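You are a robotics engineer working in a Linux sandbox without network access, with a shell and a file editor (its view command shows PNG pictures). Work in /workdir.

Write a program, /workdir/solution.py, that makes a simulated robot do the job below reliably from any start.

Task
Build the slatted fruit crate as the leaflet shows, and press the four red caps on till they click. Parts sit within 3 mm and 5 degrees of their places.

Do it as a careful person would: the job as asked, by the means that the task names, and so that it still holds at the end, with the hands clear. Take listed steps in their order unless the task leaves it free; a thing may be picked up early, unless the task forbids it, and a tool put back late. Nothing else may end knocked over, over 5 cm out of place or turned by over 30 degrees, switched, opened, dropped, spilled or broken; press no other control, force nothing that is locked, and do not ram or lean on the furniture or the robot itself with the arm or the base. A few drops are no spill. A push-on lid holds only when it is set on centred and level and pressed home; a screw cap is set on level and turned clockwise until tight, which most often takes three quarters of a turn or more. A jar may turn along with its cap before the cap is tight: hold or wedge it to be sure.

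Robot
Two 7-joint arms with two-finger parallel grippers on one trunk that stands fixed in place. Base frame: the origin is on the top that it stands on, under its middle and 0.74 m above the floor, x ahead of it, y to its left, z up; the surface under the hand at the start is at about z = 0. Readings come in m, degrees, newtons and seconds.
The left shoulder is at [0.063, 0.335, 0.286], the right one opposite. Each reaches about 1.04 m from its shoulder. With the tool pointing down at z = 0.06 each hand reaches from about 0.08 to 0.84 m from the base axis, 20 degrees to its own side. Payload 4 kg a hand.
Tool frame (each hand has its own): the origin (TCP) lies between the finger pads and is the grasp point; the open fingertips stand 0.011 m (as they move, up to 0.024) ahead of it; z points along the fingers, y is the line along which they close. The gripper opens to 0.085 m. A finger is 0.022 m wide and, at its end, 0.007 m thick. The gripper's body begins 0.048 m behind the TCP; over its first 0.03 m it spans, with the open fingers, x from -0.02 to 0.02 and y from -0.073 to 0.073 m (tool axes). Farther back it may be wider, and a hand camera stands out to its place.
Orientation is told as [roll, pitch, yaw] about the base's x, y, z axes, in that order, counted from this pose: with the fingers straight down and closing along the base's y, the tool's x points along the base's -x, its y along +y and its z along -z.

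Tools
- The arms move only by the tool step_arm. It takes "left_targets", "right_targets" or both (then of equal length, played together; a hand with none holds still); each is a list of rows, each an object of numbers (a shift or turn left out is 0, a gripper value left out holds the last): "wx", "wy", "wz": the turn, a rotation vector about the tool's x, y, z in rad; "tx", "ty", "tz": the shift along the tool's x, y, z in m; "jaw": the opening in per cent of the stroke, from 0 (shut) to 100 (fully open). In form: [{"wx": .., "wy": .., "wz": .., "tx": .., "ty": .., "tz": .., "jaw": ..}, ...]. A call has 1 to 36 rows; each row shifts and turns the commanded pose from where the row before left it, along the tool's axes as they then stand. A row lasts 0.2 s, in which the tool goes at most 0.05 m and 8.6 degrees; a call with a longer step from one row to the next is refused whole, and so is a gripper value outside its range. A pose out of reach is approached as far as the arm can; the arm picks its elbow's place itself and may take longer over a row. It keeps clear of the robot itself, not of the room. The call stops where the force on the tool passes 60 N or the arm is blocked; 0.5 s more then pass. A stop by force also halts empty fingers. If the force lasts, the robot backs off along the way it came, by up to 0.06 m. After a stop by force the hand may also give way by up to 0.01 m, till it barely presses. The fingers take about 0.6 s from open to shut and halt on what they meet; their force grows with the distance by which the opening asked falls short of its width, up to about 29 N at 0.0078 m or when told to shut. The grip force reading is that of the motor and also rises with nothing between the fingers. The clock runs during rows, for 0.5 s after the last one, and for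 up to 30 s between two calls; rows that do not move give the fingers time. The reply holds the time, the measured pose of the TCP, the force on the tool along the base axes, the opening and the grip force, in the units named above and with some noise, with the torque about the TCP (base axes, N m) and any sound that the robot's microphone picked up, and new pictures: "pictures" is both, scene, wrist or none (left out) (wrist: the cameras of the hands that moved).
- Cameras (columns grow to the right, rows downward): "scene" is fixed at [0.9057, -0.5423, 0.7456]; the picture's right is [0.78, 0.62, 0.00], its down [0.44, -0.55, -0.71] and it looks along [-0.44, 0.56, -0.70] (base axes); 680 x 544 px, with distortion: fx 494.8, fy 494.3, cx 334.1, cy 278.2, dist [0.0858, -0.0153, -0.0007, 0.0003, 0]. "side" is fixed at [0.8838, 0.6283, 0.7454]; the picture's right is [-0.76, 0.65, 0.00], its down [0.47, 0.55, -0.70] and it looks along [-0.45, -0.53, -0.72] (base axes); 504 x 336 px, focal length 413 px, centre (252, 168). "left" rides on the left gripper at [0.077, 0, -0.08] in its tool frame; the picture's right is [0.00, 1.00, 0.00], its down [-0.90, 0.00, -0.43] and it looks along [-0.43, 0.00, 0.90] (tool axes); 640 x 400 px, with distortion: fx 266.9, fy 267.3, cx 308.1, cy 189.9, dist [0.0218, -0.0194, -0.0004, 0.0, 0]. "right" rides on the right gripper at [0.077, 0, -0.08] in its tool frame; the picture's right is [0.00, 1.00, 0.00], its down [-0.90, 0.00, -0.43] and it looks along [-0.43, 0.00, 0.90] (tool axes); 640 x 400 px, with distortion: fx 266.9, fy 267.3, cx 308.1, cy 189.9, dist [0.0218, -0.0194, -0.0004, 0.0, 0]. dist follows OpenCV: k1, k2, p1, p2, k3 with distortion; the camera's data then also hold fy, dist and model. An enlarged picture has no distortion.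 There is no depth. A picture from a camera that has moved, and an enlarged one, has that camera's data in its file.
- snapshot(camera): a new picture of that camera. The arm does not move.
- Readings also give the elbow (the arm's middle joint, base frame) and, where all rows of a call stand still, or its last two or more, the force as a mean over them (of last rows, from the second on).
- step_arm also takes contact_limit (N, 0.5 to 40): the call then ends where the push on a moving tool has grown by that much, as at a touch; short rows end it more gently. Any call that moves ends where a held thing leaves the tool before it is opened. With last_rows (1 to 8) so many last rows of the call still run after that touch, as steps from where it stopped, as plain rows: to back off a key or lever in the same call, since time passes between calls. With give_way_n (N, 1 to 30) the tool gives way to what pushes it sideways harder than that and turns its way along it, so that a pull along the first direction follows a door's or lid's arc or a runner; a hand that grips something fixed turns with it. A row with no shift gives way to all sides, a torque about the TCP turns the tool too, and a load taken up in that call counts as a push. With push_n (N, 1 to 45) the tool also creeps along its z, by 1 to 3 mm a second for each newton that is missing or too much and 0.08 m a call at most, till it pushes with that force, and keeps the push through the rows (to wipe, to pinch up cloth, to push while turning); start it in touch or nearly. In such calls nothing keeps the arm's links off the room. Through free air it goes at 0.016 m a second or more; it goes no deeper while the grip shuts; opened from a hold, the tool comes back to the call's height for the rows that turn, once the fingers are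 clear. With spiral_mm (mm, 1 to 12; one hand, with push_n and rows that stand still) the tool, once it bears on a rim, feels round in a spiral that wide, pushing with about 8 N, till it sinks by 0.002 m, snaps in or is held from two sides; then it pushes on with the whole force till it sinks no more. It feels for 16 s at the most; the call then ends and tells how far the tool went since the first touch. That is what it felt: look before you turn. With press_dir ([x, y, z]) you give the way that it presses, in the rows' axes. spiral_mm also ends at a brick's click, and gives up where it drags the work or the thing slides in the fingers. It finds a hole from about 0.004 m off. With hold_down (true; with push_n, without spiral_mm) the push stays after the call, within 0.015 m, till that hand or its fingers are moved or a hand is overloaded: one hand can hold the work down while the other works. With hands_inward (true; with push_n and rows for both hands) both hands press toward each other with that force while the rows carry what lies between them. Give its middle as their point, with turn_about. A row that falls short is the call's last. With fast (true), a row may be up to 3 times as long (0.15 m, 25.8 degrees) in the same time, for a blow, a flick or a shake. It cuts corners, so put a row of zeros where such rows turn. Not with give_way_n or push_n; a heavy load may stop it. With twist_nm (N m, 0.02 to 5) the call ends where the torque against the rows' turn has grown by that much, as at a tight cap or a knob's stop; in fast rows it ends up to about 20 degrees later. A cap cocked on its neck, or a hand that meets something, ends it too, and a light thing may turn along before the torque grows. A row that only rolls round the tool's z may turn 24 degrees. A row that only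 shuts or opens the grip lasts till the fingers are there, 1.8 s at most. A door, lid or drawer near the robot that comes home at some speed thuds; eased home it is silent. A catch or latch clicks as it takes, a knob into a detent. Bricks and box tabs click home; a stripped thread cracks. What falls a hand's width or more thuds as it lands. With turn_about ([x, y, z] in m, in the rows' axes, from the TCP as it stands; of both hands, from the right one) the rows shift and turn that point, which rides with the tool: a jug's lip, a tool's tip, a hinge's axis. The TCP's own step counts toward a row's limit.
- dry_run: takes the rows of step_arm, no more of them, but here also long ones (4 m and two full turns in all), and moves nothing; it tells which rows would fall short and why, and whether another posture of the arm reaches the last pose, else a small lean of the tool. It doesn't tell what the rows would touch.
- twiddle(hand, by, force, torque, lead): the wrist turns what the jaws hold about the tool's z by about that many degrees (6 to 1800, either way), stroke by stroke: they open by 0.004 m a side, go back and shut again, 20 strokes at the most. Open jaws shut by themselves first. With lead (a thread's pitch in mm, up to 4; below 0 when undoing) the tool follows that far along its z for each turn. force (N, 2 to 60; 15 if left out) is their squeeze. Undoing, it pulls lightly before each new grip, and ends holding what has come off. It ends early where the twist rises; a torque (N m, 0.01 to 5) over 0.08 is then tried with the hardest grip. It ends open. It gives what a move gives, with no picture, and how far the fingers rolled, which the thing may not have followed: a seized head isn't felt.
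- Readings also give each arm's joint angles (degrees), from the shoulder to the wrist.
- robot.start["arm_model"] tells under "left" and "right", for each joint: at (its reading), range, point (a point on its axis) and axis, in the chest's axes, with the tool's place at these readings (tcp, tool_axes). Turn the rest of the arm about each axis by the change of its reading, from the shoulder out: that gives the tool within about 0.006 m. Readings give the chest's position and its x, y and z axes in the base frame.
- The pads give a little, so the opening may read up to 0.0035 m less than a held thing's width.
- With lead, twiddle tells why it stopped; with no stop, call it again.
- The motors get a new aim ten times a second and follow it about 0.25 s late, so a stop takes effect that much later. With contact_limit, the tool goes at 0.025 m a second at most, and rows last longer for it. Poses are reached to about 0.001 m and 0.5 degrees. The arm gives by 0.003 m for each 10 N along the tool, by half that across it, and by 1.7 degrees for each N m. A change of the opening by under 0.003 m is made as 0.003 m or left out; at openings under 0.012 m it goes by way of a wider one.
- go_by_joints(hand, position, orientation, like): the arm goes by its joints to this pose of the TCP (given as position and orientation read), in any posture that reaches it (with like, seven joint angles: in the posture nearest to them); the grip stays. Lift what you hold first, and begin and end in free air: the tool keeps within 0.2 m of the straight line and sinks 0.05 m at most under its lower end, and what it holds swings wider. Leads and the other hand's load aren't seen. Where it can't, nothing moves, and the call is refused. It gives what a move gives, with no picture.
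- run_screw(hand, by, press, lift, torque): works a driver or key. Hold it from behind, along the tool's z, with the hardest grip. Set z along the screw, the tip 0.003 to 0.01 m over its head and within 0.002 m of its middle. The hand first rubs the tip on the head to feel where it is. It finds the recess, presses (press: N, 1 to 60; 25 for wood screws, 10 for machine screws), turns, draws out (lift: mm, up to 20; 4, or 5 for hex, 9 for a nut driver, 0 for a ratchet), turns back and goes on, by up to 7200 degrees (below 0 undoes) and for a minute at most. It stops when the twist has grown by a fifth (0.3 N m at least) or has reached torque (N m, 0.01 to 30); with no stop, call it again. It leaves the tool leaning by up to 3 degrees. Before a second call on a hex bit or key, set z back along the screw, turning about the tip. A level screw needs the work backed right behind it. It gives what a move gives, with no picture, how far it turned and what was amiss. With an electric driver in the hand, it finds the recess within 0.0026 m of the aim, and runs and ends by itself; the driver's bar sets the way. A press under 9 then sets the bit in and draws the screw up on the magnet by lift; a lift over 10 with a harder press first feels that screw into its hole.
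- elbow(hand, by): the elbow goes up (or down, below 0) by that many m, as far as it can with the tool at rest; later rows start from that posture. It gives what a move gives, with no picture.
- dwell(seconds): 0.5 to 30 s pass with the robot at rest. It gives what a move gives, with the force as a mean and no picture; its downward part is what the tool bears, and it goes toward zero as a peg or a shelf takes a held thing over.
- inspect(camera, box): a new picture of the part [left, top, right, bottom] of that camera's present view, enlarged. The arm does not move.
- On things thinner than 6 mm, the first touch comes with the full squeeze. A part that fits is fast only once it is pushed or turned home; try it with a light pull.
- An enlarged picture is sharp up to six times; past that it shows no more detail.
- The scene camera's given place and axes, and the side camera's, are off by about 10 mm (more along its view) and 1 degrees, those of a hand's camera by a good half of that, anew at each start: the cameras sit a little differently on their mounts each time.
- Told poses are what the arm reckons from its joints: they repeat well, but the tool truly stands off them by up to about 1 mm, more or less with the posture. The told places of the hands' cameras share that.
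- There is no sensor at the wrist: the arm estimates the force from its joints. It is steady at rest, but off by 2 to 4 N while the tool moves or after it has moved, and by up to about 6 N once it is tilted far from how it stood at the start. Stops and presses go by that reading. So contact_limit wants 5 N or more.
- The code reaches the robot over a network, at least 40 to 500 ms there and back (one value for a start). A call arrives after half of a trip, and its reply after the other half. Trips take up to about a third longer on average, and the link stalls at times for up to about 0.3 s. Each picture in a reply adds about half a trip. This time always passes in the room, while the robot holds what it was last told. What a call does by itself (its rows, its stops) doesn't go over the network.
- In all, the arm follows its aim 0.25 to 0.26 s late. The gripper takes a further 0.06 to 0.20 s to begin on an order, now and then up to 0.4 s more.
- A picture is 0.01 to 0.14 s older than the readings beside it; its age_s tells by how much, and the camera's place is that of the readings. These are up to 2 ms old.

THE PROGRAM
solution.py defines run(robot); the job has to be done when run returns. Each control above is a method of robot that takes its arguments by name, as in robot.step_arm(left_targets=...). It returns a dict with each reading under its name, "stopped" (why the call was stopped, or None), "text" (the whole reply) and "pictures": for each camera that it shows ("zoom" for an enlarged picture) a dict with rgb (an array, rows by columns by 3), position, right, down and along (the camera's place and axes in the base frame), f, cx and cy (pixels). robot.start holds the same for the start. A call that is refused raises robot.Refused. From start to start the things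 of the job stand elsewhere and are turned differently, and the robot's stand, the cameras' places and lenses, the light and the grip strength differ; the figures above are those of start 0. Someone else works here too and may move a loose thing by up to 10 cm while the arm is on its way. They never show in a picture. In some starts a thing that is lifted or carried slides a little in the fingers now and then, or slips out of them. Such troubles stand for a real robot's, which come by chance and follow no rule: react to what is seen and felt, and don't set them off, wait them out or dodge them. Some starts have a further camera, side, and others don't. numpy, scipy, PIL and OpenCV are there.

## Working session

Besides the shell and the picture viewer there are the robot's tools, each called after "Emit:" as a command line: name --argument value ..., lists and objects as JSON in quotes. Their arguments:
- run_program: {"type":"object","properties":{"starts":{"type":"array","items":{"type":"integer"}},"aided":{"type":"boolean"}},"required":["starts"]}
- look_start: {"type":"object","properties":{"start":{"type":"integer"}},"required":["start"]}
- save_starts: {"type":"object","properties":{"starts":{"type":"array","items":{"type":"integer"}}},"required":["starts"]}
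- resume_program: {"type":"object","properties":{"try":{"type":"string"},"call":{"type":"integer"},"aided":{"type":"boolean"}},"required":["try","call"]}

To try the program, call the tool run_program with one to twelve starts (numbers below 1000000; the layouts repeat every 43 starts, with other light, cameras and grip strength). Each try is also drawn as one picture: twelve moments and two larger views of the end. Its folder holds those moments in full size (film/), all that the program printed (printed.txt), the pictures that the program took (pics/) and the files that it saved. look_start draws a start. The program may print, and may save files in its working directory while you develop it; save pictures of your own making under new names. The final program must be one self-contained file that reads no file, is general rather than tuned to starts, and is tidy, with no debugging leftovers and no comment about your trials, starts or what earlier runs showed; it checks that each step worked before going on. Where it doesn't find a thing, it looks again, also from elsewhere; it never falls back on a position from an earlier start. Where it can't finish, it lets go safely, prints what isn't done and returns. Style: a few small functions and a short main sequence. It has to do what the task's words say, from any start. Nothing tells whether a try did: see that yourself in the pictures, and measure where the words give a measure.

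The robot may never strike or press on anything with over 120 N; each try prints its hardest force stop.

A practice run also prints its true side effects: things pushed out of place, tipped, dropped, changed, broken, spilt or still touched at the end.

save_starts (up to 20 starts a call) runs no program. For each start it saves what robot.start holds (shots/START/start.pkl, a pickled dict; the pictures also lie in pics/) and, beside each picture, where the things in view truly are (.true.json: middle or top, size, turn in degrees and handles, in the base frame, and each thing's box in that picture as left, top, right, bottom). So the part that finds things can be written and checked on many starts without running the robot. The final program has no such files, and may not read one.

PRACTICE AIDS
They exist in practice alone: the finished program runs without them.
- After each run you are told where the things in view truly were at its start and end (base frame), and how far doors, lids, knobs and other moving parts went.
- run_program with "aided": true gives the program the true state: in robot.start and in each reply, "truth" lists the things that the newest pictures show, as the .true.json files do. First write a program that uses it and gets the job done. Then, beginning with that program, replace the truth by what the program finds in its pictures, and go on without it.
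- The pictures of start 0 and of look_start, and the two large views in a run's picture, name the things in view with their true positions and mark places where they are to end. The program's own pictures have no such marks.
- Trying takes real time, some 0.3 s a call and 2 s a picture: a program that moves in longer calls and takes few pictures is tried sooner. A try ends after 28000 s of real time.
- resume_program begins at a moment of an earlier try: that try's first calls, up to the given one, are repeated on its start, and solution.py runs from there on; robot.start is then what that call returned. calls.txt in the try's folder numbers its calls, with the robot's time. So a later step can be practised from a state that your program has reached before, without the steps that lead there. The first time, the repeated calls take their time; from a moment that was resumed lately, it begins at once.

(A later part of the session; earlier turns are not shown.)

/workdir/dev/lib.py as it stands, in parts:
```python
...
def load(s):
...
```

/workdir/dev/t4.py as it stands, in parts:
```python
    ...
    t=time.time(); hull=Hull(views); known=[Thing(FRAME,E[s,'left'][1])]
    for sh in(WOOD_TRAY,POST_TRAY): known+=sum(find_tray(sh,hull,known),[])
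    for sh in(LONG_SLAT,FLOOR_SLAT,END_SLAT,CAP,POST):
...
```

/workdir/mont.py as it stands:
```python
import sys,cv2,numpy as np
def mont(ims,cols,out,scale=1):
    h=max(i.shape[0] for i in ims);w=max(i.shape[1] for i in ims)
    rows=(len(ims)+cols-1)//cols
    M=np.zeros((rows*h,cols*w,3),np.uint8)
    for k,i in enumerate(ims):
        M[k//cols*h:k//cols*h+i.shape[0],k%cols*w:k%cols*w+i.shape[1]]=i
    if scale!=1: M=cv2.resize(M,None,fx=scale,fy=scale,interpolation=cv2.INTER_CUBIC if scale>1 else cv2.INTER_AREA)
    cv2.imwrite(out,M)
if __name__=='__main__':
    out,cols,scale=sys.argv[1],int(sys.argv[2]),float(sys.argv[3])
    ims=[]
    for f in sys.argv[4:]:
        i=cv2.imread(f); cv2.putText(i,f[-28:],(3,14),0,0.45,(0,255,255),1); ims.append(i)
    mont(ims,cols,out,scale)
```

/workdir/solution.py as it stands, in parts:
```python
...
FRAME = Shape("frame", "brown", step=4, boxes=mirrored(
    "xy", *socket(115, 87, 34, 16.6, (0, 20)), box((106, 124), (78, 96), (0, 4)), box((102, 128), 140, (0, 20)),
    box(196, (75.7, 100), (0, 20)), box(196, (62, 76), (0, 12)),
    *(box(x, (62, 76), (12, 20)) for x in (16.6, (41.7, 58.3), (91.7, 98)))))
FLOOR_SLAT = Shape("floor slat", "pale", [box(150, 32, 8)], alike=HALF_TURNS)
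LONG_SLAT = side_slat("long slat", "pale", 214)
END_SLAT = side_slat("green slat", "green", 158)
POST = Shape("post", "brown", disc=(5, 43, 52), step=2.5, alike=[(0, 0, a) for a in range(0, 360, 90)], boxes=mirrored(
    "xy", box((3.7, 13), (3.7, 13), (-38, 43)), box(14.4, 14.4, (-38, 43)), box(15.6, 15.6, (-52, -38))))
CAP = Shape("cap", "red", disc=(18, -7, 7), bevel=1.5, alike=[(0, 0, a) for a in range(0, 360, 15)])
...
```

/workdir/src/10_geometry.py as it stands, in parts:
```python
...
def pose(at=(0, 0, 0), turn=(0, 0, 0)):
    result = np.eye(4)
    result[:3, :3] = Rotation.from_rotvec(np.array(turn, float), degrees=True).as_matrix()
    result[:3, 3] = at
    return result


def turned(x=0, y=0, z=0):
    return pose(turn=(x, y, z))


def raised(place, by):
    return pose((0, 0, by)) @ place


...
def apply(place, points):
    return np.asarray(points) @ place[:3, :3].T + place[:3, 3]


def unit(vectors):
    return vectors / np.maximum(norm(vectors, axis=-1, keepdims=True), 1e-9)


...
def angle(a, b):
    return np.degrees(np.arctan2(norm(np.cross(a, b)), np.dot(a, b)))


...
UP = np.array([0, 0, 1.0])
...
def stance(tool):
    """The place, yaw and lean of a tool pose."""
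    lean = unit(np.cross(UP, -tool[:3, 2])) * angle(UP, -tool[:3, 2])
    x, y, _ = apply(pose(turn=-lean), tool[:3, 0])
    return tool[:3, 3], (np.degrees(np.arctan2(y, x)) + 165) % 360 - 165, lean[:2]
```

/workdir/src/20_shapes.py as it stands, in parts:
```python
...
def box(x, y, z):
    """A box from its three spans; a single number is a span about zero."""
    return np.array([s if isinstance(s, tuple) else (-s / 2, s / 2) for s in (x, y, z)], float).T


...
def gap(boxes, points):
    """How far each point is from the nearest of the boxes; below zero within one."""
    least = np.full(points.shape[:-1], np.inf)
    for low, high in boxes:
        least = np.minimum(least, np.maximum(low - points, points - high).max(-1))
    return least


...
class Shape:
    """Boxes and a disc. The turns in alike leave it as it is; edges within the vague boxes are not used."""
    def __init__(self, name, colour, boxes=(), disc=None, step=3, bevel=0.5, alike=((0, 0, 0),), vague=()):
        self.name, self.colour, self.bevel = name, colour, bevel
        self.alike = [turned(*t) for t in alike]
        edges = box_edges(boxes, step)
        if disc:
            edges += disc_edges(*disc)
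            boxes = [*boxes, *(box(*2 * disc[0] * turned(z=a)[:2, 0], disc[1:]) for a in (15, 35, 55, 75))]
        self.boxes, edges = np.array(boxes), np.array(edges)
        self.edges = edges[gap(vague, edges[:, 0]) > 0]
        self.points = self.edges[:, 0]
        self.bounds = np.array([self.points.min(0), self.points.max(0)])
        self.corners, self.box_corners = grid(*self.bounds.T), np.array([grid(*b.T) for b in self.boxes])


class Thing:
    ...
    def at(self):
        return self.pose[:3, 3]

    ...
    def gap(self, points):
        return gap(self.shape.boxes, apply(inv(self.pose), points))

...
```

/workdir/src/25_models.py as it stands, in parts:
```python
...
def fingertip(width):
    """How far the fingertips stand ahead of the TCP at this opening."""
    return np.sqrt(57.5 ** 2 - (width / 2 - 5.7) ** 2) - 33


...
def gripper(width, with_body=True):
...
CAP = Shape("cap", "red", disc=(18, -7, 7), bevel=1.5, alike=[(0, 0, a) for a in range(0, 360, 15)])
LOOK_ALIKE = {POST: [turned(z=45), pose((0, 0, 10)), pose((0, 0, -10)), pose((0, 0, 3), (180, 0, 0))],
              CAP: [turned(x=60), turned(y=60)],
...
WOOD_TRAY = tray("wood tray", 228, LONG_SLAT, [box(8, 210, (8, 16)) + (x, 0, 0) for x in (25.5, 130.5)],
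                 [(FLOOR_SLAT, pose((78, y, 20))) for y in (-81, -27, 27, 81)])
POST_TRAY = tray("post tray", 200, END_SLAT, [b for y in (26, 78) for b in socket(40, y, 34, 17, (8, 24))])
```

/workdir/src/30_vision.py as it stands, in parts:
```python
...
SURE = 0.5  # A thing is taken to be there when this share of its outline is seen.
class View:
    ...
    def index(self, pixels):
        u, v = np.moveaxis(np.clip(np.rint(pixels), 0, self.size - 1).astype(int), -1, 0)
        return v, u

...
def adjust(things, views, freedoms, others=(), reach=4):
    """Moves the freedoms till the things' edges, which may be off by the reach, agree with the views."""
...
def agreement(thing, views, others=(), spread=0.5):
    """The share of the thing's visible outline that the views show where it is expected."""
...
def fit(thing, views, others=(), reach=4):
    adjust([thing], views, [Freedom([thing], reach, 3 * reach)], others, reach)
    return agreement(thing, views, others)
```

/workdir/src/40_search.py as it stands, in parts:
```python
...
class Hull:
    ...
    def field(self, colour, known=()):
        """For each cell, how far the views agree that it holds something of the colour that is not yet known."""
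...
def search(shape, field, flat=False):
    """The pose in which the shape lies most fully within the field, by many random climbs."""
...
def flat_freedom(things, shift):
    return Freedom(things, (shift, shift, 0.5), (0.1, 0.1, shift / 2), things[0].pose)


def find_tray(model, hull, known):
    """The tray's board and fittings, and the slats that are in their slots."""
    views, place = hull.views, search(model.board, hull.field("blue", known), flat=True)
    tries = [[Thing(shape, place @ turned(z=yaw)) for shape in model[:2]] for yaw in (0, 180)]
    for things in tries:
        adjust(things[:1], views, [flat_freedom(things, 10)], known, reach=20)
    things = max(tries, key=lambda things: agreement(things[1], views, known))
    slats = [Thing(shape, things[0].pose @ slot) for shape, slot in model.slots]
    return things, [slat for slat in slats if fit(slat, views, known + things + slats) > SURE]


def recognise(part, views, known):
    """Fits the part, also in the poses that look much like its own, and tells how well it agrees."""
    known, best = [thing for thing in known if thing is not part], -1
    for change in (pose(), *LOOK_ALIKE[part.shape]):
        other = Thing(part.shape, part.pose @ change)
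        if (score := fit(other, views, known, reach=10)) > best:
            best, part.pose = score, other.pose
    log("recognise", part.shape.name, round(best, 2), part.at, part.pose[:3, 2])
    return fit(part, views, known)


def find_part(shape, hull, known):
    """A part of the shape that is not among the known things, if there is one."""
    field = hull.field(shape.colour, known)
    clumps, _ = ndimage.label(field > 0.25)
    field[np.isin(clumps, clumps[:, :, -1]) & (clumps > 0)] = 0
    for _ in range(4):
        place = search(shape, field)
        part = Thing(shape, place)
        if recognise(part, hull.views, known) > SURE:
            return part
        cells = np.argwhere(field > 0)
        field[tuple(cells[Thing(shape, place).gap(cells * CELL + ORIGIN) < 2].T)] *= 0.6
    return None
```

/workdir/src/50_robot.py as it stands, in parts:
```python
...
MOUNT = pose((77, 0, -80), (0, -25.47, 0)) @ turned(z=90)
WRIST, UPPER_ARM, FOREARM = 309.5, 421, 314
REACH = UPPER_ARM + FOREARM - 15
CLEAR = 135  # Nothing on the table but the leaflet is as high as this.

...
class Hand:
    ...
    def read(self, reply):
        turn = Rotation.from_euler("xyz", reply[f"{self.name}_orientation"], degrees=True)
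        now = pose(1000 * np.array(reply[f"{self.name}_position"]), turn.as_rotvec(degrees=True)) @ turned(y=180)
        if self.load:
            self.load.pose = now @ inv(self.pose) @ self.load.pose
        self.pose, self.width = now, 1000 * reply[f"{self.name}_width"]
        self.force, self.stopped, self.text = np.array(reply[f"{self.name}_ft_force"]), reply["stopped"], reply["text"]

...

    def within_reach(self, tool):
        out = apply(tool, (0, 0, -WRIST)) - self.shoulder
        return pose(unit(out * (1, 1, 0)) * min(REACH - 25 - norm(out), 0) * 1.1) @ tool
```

View /workdir/v/a.png

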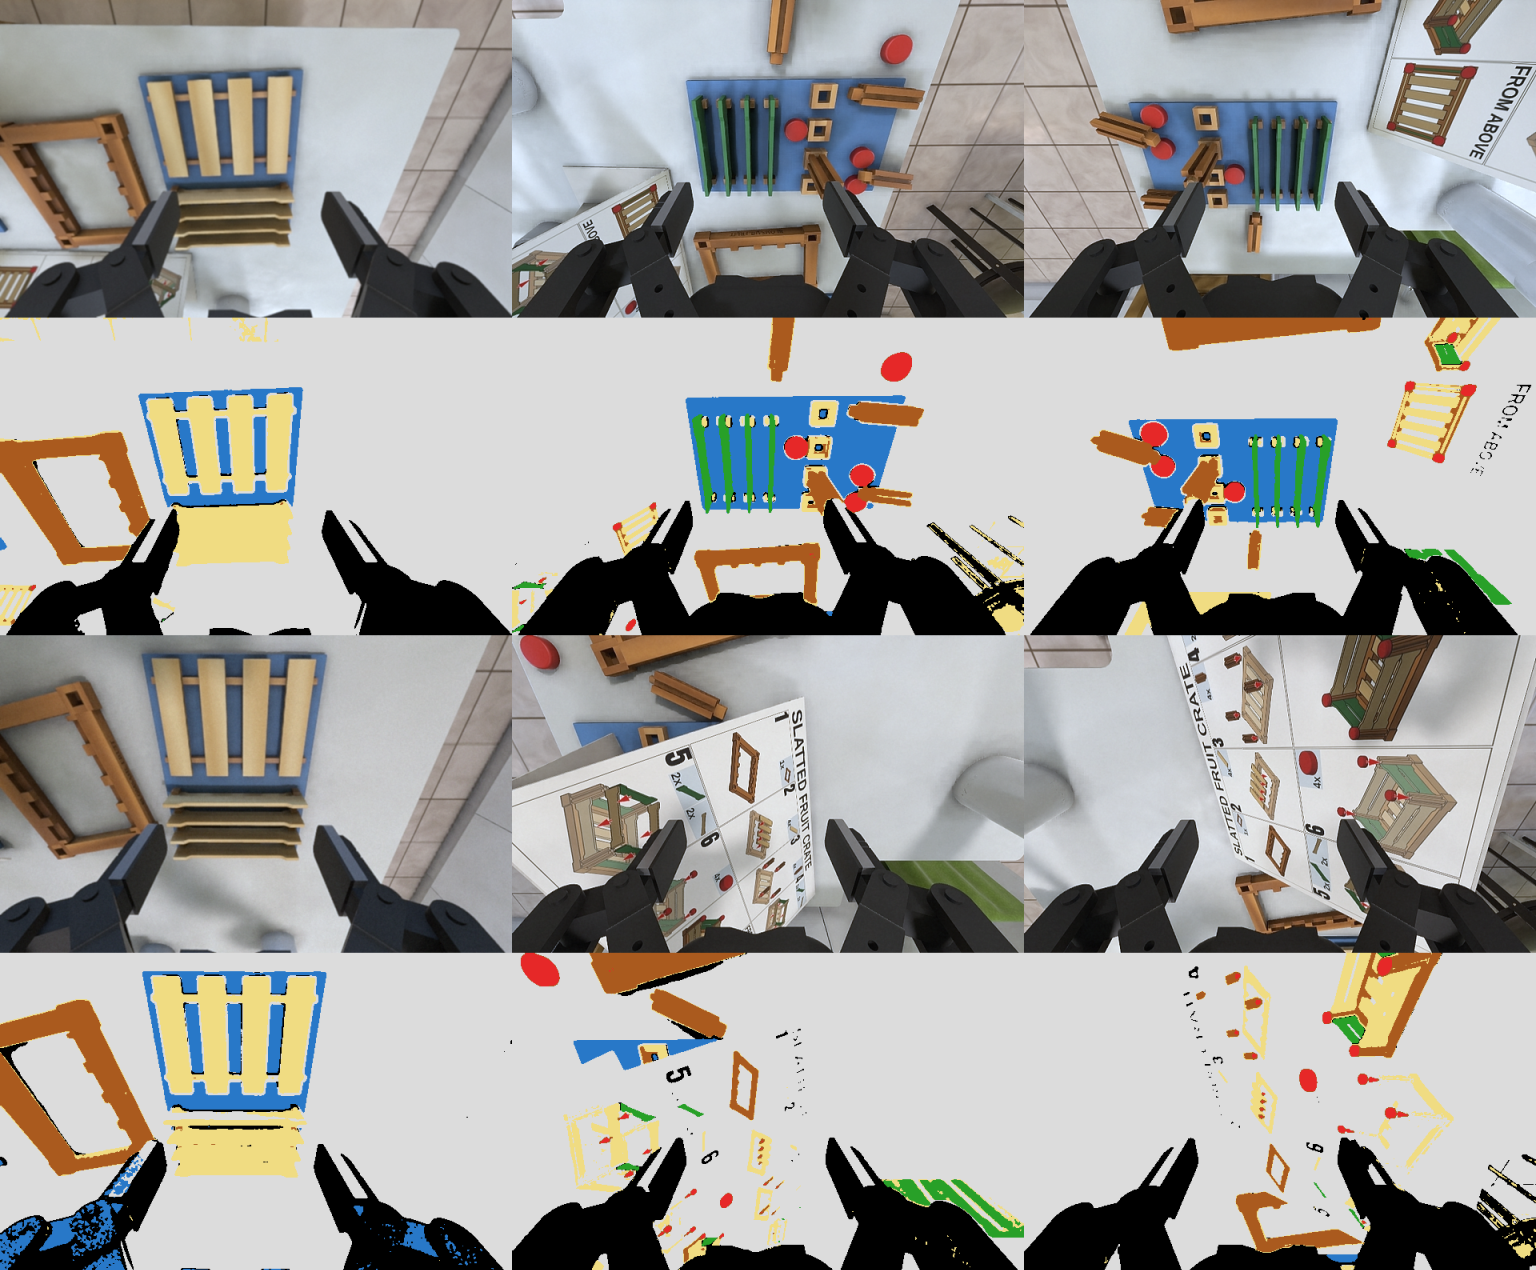

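```bash
cd /workdir && ls runs/011_start23/film | head -20; python3 mont.py v/a.png 2 1 shots/23/pics/*scene.png shots/23/pics/*left.png runs/011_start23/film/$(ls runs/011_start23/film | tail -1); cat v/1.txt | grep -v '^   '
```

```text
00_0s.png
01_12s.png
02_26s.png
03_35s.png
04_46s.png
05_57s.png
06_72s.png
07_87s.png
08_98s.png
09_103s.png
10_122s.png
11_130s.png
14 23 41s f0.86 w0.83 w0.58 f0.78 f0.74 f0.78 f0.81 l0.62 l0.84 l0.80 l0.90 p0.87 p0.59 g0.69 g0.77 g0.78 g0.76 c0.92 c0.88 c0.88 c0.81 p0.78 p0.69
1 25 103s f0.94 w0.72 w0.08 p0.63 p0.13 l0.81 l0.69 l0.78 l0.86 f0.86 f0.82 f0.93 f0.89 g0.83 g0.76 g0.81 g0.71 c0.99 c0.95 c0.97 c0.96 p0.69 p0.84 p0.74 p0.85
3 25 42s f0.88 w0.74 w0.53 f0.76 f0.77 f0.73 f0.83 l0.65 l0.67 l0.63 l0.71 p0.81 p0.60 g0.67 g0.70 g0.76 g0.83 c0.91 c0.93 c0.91 c0.66 p0.76 p0.81 p0.70 p0.52
7 21 95s f0.88 w0.42 w0.05 p0.69 p0.13 l0.54 l0.78 l0.87 f0.83 f0.86 f0.81 f0.74 g0.70 g0.78 g0.77 g0.75 c0.66 c0.90 c0.93 c0.52 p0.88
8 25 47s f0.90 w0.83 w0.50 f0.72 f0.74 f0.78 f0.77 l0.60 l0.81 l0.81 l0.88 p0.88 p0.56 g0.62 g0.78 g0.84 g0.89 c0.86 c0.94 c0.90 c0.97 p0.73 p0.61 p0.79 p0.75
```

View /workdir/v/a.png

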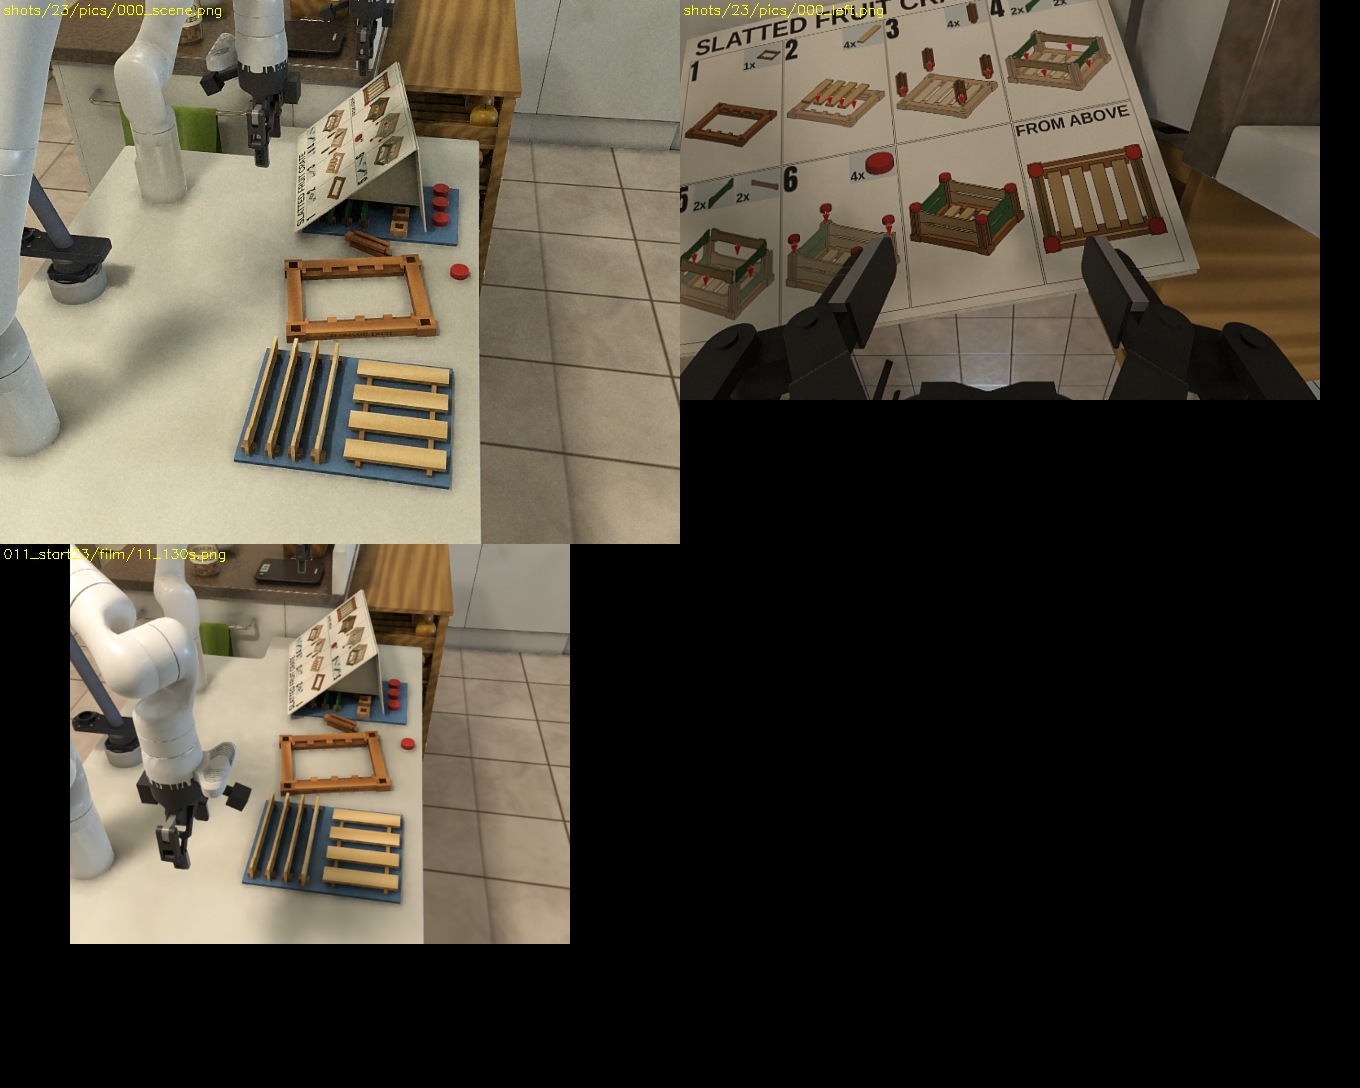

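```bash
cd /workdir && python3 mont.py v/a.png 6 0.4 $(for s in $(seq 0 29); do echo shots/$s/pics/000_scene.png; done)
```

```text
(no output)
```

View /workdir/v/a.png

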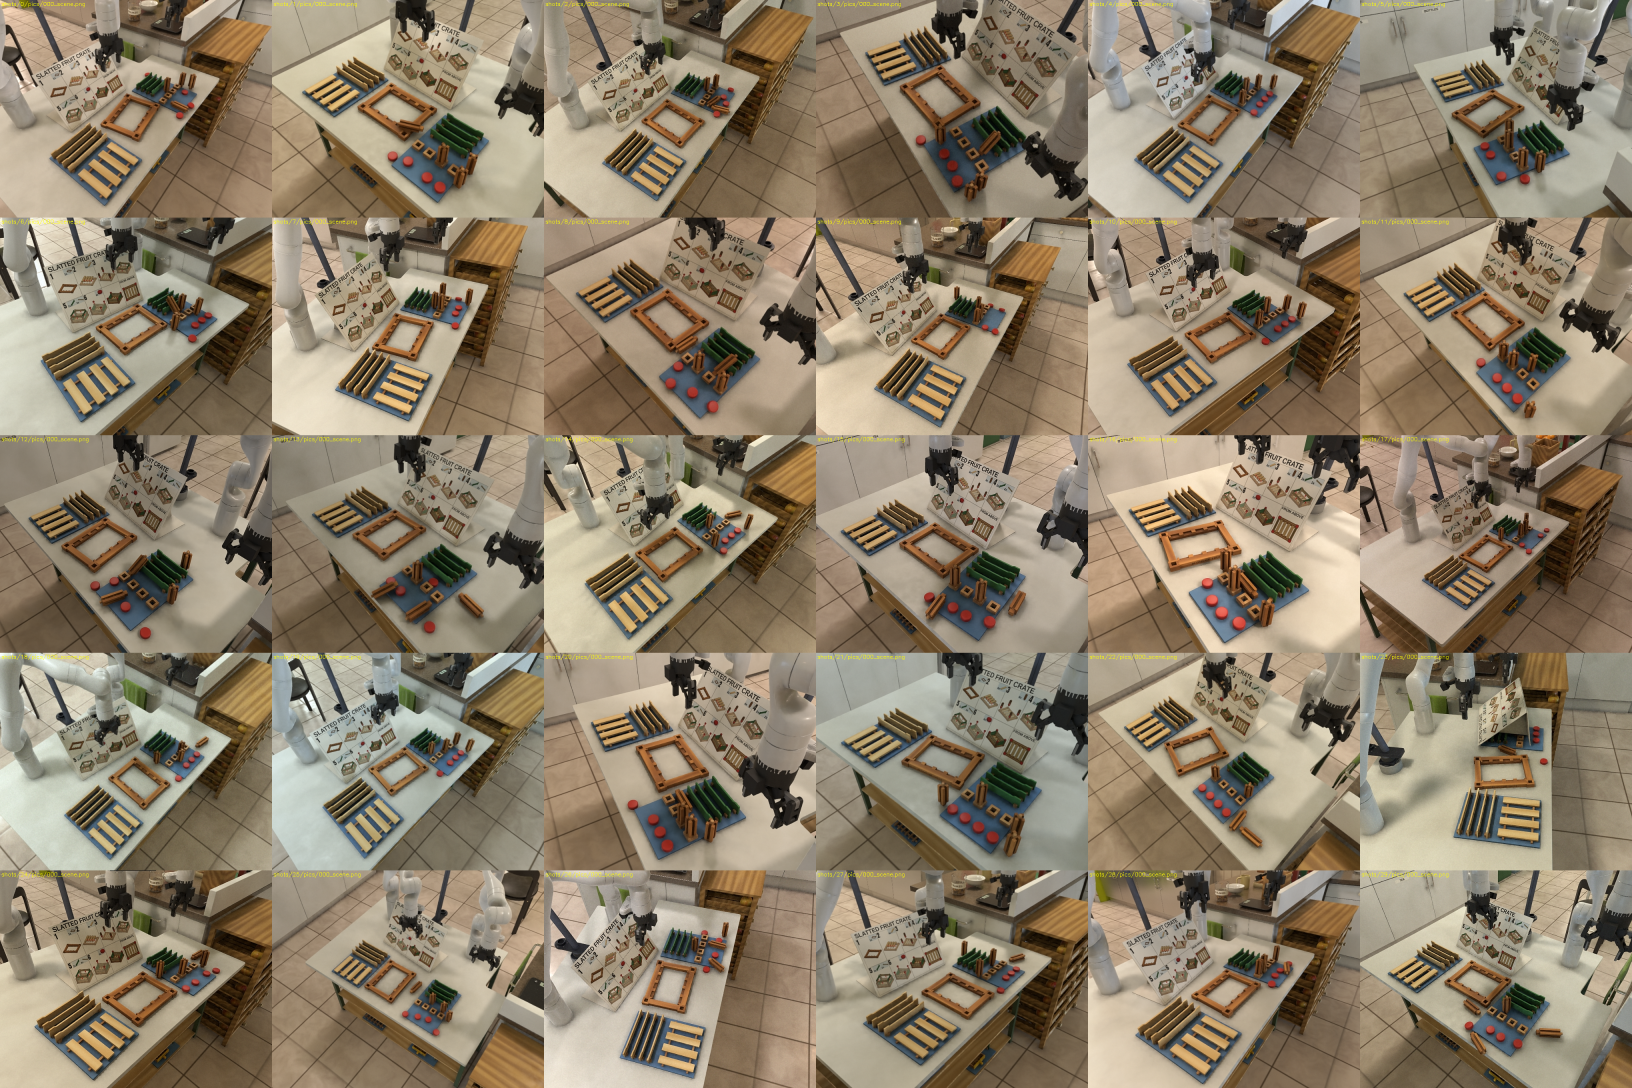

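```bash
cd /workdir && python3 - <<'E'
s=open('src/40_search.py').read()
if 'def find_tray(hull' not in s:
    a=s.index('def find_tray('); b=s.index('def recognise')
    s=s[:a]+'''def find_tray(hull, known):
    """The board and fittings of a tray that is not yet known, and the slats that are in its slots."""
    place, tries = search(POST_TRAY.board, hull.field("blue", known), flat=True), []
    for model, yaw in product((WOOD_TRAY, POST_TRAY), (0, 180)):
        things = [Thing(shape, place @ turned(z=yaw)) for shape in (model.board, model.fittings)]
        for reach in (30, 6):
            adjust(things[:1], hull.views, [flat_freedom(things, reach)], known, reach)
        tries.append((sum(agreement(thing, hull.views, known) for thing in things), model, things))
    _, model, things = max(tries, key=lambda t: t[0])
    slats = [Thing(shape, things[0].pose @ slot) for shape, slot in model.slots]
    return things, [slat for slat in slats if fit(slat, hull.views, known + things + slats) > SURE]


'''+s[b:]
    s=s.replace('''    field[np.isin(clumps, clumps[:, :, -1]) & (clumps > 0)] = 0
''','''    furniture = 1 + np.flatnonzero(np.bincount(clumps[:, :, -1].flat)[1:] > 200)
    field[np.isin(clumps, furniture)] = 0
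''')
    open('src/40_search.py','w').write(s)
    s=open('src/25_models.py').read()
    s=s.replace("[turned(z=45), pose((0, 0, 10)), pose((0, 0, -10)), pose((0, 0, 3), (180, 0, 0))]",
      "[turned(z=45), pose(10 * UP), pose(-10 * UP), *(pose(z * UP, (180, 0, 0)) for z in (-9, 12, 3))]")
    open('src/25_models.py','w').write(s)
    s=open('dev/t4.py').read()
    open('dev/t4.py','w').write(s.replace("find_tray(sh,hull,known)","find_tray(hull,known)"))
E
export OMP_NUM_THREADS=1 OPENBLAS_NUM_THREADS=1; python3 dev/t4.py 14 1 3 7 > v/1.txt 2>&1 & python3 dev/t4.py 13 16 8 29 > v/2.txt 2>&1; wait; cat v/1.txt v/2.txt
```

```text
14 25 48s f0.86 p0.88 p0.61 g0.68 g0.77 g0.79 g0.84 w0.83 w0.59 f0.78 f0.74 f0.78 f0.81 l0.62 l0.84 l0.80 l0.90 c0.72 c0.77 c0.83 c0.71 p0.77 p0.79 p0.53 p0.82
    [([656.0, 149.0, 14.0], 0.71), ([657.0, 201.0, 16.0], 0.91), ([655.0, 96.0, 12.0], 0.89), ([692.0, 40.0, 14.0], 0.72)]
1 25 47s f0.94 p0.89 p0.63 g0.72 g0.79 g0.87 g0.84 w0.72 w0.50 f0.69 f0.76 f0.81 f0.86 l0.66 l0.82 l0.71 l0.90 c0.99 c0.97 c0.95 c0.93 p0.73 p0.83 p0.74 p0.85
   off long side slat [ 344. -273.   28.] long slat [-0.92  0.14 -2.55] [ 0.01 -0.03  1.  ]
    [([610.0, 218.0, 15.0], 1.0), ([615.0, 306.0, 15.0], 1.0), ([626.0, 159.0, 7.0], 1.0), ([614.0, 359.0, 14.0], 0.92)]
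3 25 43s f0.88 p0.83 p0.60 g0.67 g0.70 g0.76 g0.84 w0.73 w0.53 f0.76 f0.77 f0.73 f0.83 l0.65 l0.67 l0.63 l0.71 c0.77 c0.93 c0.93 c0.79 p0.79 p0.77 p0.81 p0.70
    [([615.0, 207.0, 14.0], 0.71), ([655.0, 60.0, 6.0], 1.0), ([629.0, 259.0, 14.0], -1.0), ([614.0, 154.0, 14.0], 0.77)]
7 25 53s f0.89 p0.84 p0.64 g0.71 g0.79 g0.82 g0.88 w0.76 w0.54 f0.71 f0.72 f0.83 f0.86 l0.72 l0.85 l0.79 l0.92 c0.89 c0.83 c0.95 c0.99 p0.80 p0.80 p0.74 p0.88
    [([644.0, 67.0, 12.0], 0.96), ([615.0, 154.0, 16.0], 1.0), ([615.0, 206.0, 16.0], -1.0), ([589.0, 286.0, 14.0], 0.92)]
13 25 44s f0.81 p0.82 p0.50 g0.67 g0.73 g0.75 g0.80 w0.68 w0.49 f0.72 f0.72 f0.79 f0.68 l0.60 l0.73 l0.74 l0.88 c0.81 c0.85 c0.82 c0.98 p0.85 p0.76 p0.86 p0.74
   off corner post [470. 403.  13.] post [ 0.5  -0.51 -2.44] [ 0.08  1.   -0.02]
    [([616.0, 148.0, 14.0], 1.0), ([501.0, 254.0, 13.0], -1.0), ([615.0, 205.0, 15.0], 0.31), ([631.0, 366.0, 6.0], 1.0)]
16 25 48s f0.94 p0.88 p0.58 g0.63 g0.70 g0.79 g0.78 w0.83 w0.54 f0.80 f0.81 f0.83 f0.86 l0.70 l0.82 l0.84 l0.89 c0.99 c0.93 c0.94 c0.95 p0.84 p0.73 p0.89 p0.84
    [([665.0, 204.0, 15.0], 1.0), ([641.0, 138.0, 15.0], -1.0), ([665.0, 256.0, 15.0], -1.0), ([644.0, 310.0, 15.0], 1.0)]
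8 25 46s f0.90 p0.89 p0.56 g0.62 g0.78 g0.84 g0.89 w0.83 w0.50 f0.72 f0.74 f0.79 f0.77 l0.60 l0.81 l0.81 l0.88 c0.87 c0.94 c0.90 c0.97 p0.79 p0.73 p0.75 p0.66
    [([632.0, 151.0, 15.0], 1.0), ([696.0, 181.0, 15.0], 1.0), ([665.0, 255.0, 13.0], 0.74), ([651.0, 332.0, 13.0], 0.89)]
29 25 44s f0.89 p0.90 p0.66 g0.73 g0.88 g0.87 g0.85 w0.71 w0.47 f0.62 f0.66 f0.75 f0.81 l0.61 l0.74 l0.81 l0.83 c0.97 c0.97 c0.88 c0.90 p0.85 p0.83 p0.89 p0.78
    [([665.0, 255.0, 15.0], 1.0), ([699.0, 169.0, 11.0], 0.96), ([666.0, 307.0, 15.0], 0.77), ([649.0, 377.0, 15.0], 0.75)]
```

```bash
cd /workdir && python3 - <<'E'
s=open('src/40_search.py').read()
s=s.replace("        part = Thing(shape, place)\n","        part = Thing(shape, pose(place[:3, 3]) if shape is CAP else place)\n")
open('src/40_search.py','w').write(s)
s=open('src/20_shapes.py').read()
if 'def clearance' not in s:
    s=s.replace("for b in self.boxes])\n","for b in self.boxes])\n        self.feelers = np.vstack([self.points, *self.box_corners])\n")
    s+='''def clearance(a, b, enough=6):
    """The room between two things, up to what is enough."""
    least = enough
    for one, other in ((a, b), (b, a)):
        points = apply(inv(one.pose) @ other.pose, other.shape.feelers)
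        points = points[gap([one.shape.bounds], points) < enough]
        if len(points):
            least = min(least, gap(one.shape.boxes, points).min())
    return least


'''
    open('src/20_shapes.py','w').write(s)
s=open('src/50_robot.py').read()
if 'def strain' not in s:
    s=s[:s.index('    def within_reach')]+'''    def stretch(self, tool):
        return apply(tool, -WRIST * UP) - self.shoulder

    def within_reach(self, tool):
        out = self.stretch(tool)
        return pose(unit(out * (1, 1, 0)) * min(REACH - 35 - norm(out), 0) * 1.1) @ tool

    def strain(self, tool, steepest=42):
        """How awkward a pose is for the arm, with the way up from it; infinite if it cannot be taken."""
        (_, yaw, lean), out = stance(tool), self.stretch(raised(tool, max(220 - tool[2, 3], 0)))
        roll = yaw - np.degrees(np.arctan2(out[1], out[0]))
        if norm(lean) > steepest or abs(yaw) > 125 or abs(roll) > 145 or not 280 < norm(out) < REACH:
            return np.inf
        return (norm(lean) / 15) ** 2 + (yaw / 110) ** 4 + (roll / 120) ** 4 + 2 * (norm(out) / REACH) ** 40


'''
    s=s.replace('''WRIST, UPPER_ARM, FOREARM = 309.5, 421, 314
REACH = UPPER_ARM + FOREARM - 15
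''','''WRIST, REACH = 309.5, 728  # From the TCP to the wrist, and at most from there to the shoulder.
''')
    open('src/50_robot.py','w').write(s)
E
cat > src/60_plan.py <<'E'
# ---------------------------------------------------------------- choosing grips

Grip = namedtuple("Grip", "cost pose width")
Hold = namedtuple("Hold", "cost hand grip opening")
Plan = namedtuple("Plan", "cost part first last meeting")
Seat = namedtuple("Seat", "shape pose depth")


def grips(width, tips, turn=pose()):
    """Grips across a model's y, or a turned y; a tip is the fingertips' x and z, their slant and a cost."""
    return [Grip(cost, turn @ pose((x, 0, z), (0, slant, 0)) @ pose(fingertip(width) * UP, (180, 0, 0)), width)
            for x, z, slant, cost in tips]


def side_slat_grips(in_view):
    """From above, where the camera sees the slat's end if it can be, or by the edges when it lies flat."""
    spots = [(in_view + shift, abs(shift) / 10) for shift in (0, 25, -25, -50)]
    return (grips(6, [(x, z, slant, cost + z / 3) for x, cost in spots for z in (-5, 5) for slant in SLANTS])
            + grips(30, [(x, -1.8, 0, abs(x) / 20) for x in (0, 18, -18, 36, -36)], turned(x=90)))


SLANTS = 0, 12, -12, 24, -24, 35, -35
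GRIPS = {
    FLOOR_SLAT: grips(32, [(x, z, slant, abs(x) / 15 + z / 2) for x in (0, 25, -25, 50, -50) for z in (-7, -2.5)
                           for slant in SLANTS[:3]]) + grips(8, [(x, 3, 0, 2) for x in (0, 50, -50)], turned(x=90)),
    LONG_SLAT: side_slat_grips(30),
    END_SLAT: side_slat_grips(2),
    POST: grips(26, [(0, z, slant, z / 5) for z in (16, 28) for slant in SLANTS])
    + grips(26, [(-8 * side, z, side * slant, 3 + abs(z) / 20) for side in (1, -1) for z in (-25, -10, 5, 25)
                 for slant in (70, 90, 110, 130)]),
    CAP: grips(36, [(-slant / 7, -5 + abs(slant) / 5.5, slant, 0) for slant in SLANTS]),
}


def cheapest(choices):
    return min((c for c in choices if c and c.cost < np.inf), key=lambda c: c.cost, default=None)


def crowding(thing, obstacles):
    rooms = np.array([clearance(thing, obstacle) for obstacle in obstacles])
    return np.inf if rooms.min() < 0.6 else (6 / rooms - 1).sum()


def best_hold(hand, grip, part, obstacles):
    """The easiest way for the hand to have this grip on the part, if there is any."""
    best, turns = None, [turn @ grip.pose for turn in part.shape.alike]
    for strain, k in sorted((grip.cost + hand.strain(part.pose @ turn), k) for k, turn in enumerate(turns)):
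        for opening, cost in ((grip.width + 12, strain), (grip.width + 6, strain + 1.5)):
            if cost < (best.cost if best else np.inf):
                tool = part.pose @ turns[k] @ pose((fingertip(grip.width) - fingertip(opening)) * UP)
                cost += crowding(Thing(gripper(opening), tool), [thing for thing in obstacles if thing is not part])
                best = cheapest([best, Hold(cost, hand, grip._replace(pose=turns[k]), opening)])
    return best


def meeting(shape, first, last):
    """Poses in mid-air in which two hands have these holds on one part, if there are any."""
    for turn in shape.alike:
        tools = first.grip.pose, turn @ last.grip.pose
        up, left = unit(-tools[0][:3, 2] - tools[1][:3, 2]), unit(tools[1][:3, 2] - tools[0][:3, 2]) * first.hand.side
        place = pose((500, 0, 250))
        place[:3, :3] = np.cross(left, up), left, up
        bodies = [Thing(gripper(hold.grip.width + 12), place @ tool) for hold, tool in zip((first, last), tools)]
        if (60 < angle(tools[0][:3, 2], tools[1][:3, 2]) < 140 and clearance(*bodies) > 4
                and all(hold.hand.strain(body.pose, 70) < np.inf for hold, body in zip((first, last), bodies))):
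            return [body.pose for body in bodies]
    return None


def holds(hands, part, obstacles):
    every = {(hand, k): best_hold(hand, grip, part, obstacles)
             for hand in hands for k, grip in enumerate(GRIPS[part.shape])}
    return {key: hold for key, hold in every.items() if hold}


def best_plan(hands, parts, goal, obstacles):
    """The easiest way to get one of the parts to the goal, in one hand or by passing it to the other."""
    ends = holds(hands, goal, obstacles)
    plans = [Plan(first.cost + last.cost + 12 * (a != b), part, first, last, None)
             for part in parts for a, first in holds(hands, part, obstacles).items()
             for b, last in ends.items() if a == b or first.hand is not last.hand]
    for plan in sorted(plans, key=lambda plan: plan.cost):
        if plan.first.hand is plan.last.hand:
            return plan
        if tools := meeting(goal.shape, plan.first, plan.last):
            return plan._replace(meeting=tools)
    return None


def ring(z):
    return [*(Seat(END_SLAT, pose((x, 0, z), (0, 0, 90)), 121 - z) for x in (-115, 115)),
            *(Seat(LONG_SLAT, pose((0, y, z)), 121 - z) for y in (-87, 87))]


CORNERS = list(product((-115, 115), (-87, 87)))
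STEPS = {"floor slats": [Seat(FLOOR_SLAT, pose((x, 0, 16), (0, 0, 90)), 8) for x in (-75, -25, 25, 75)],
         "posts": [Seat(POST, pose((x, y, 58)), 14) for x, y in CORNERS],
         "lower ring": ring(40), "upper ring": ring(80),
         "caps": [Seat(CAP, pose((x, y, 108)), 9) for x, y in CORNERS]}


E
cat >> dev/lib.py <<'E'
SH={s.name:s for s in(FRAME,FLOOR_SLAT,LONG_SLAT,END_SLAT,POST,CAP,*WOOD_TRAY[:2],*POST_TRAY[:2])}
class Stub:
    def __init__(s,n): s.start=pickle.load(open(f'/workdir/shots/{n}/start.pkl','rb'))
def brief(T): a,y,l=stance(T); return '%d/%d'%(y,norm(l))
E
cat > dev/t5.py <<'E'
exec(open('/workdir/dev/lib.py').read())
for s in map(int,sys.argv[1:]):
    r=Stub(s); hands=[Hand(r,'left',1),Hand(r,'right',-1)]
    known=[Thing(SH[n],p) for n,p in pickle.load(open(f'/workdir/dev/known{s}.pkl','rb'))]
    for k in known:
        if k.shape is CAP: k.pose=pose((*k.at[:2],15 if k.at[2]>9 else 7))
    loose=[k for k in known if k.shape in GRIPS]; known.append(Thing(Shape('t','table',[box(3000,3000,(-99,0))],step=999),pose()))
    t=time.time(); out=[]
    for name,seats in STEPS.items():
        for seat in seats:
            goal=Thing(seat.shape,known[0].pose@seat.pose); parts=[k for k in loose if k.shape is seat.shape]
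            p=best_plan(hands,parts,goal,known)
            part=p.part if p else parts[0]
            if not p: out.append(seat.shape.name[0]+':NONE')
            elif p.cost>5+3*(seat.shape is POST): out.append('%s:%s%s>%s%s(%.0f)'%(seat.shape.name[0],p.first.hand.name[0],brief(part.pose@p.first.grip.pose),p.last.hand.name[0],brief(goal.pose@p.last.grip.pose),p.cost))
            loose.remove(part); part.pose=goal.pose
    print(s,'%.0fs'%(time.time()-t),*out)
E
export OMP_NUM_THREADS=1 OPENBLAS_NUM_THREADS=1; python3 dev/t5.py 14 1 3 7 > v/1.txt 2>&1 & python3 dev/t5.py 13 16 8 29 > v/2.txt 2>&1; wait; cat v/1.txt v/2.txt
```

```text
14 26s f:NONE f:NONE p:l63/0>r-1/0(19)
1 32s f:NONE f:NONE p:l-65/0>r0/0(22)
3 30s f:NONE f:NONE p:l36/32>l5/12(12)
7 29s f:NONE f:NONE
13 30s f:NONE f:NONE p:l-5/0>r4/0(19) p:l85/0>r4/0(21) p:l-7/27>r4/0(29)
16 30s f:NONE f:NONE p:NONE c:r30/12>r32/11(5)
8 28s f:NONE f:NONE p:l0/11>l-2/12(8) p:l-7/19>l87/35(15) p:NONE
29 28s f:NONE f:NONE p:l-56/0>r0/11(20) p:l-97/0>r0/0(21) p:l68/0>r0/0(21)
```

```bash
cd /workdir && python3 - <<'E'
s=open('src/60_plan.py').read()
s=s.replace('''    + grips(26, [(-8 * side, z, side * slant, 3 + abs(z) / 20) for side in (1, -1) for z in (-25, -10, 5, 25)
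                 for slant in (70, 90, 110, 130)]),''','''    + grips(26, [(x * side, z, slant * side, 5 + x / 4 + abs(z) / 20) for side in (1, -1) for z in (-25, -10, 5, 25)
                 for x, slant in ((-8, 70), (-8, 90), (-8, 110), (-8, 130), (4.5, 90), (8, 90))]),''')
s=s.replace('''        for opening, cost in ((grip.width + 12, strain), (grip.width + 6, strain + 1.5)):
''','''        for opening, cost in ((grip.width + play, strain + 18 / play) for play in (12, 6, 4)):
''')
open('src/60_plan.py','w').write(s)
s=open('dev/t5.py').read()
open('dev/t5.py','w').write(s.replace('p.cost>5+','p.cost>9+'))
E
export OMP_NUM_THREADS=1 OPENBLAS_NUM_THREADS=1; python3 dev/t5.py 16 > v/1.txt 2>&1 & python3 dev/t5.py 8 > v/2.txt 2>&1; wait; cat v/1.txt v/2.txt
```

```text
16 36s p:l-93/0>r-12/11(28)
8 35s p:l-7/19>l87/35(18) p:l-4/0>r-2/0(30)
```

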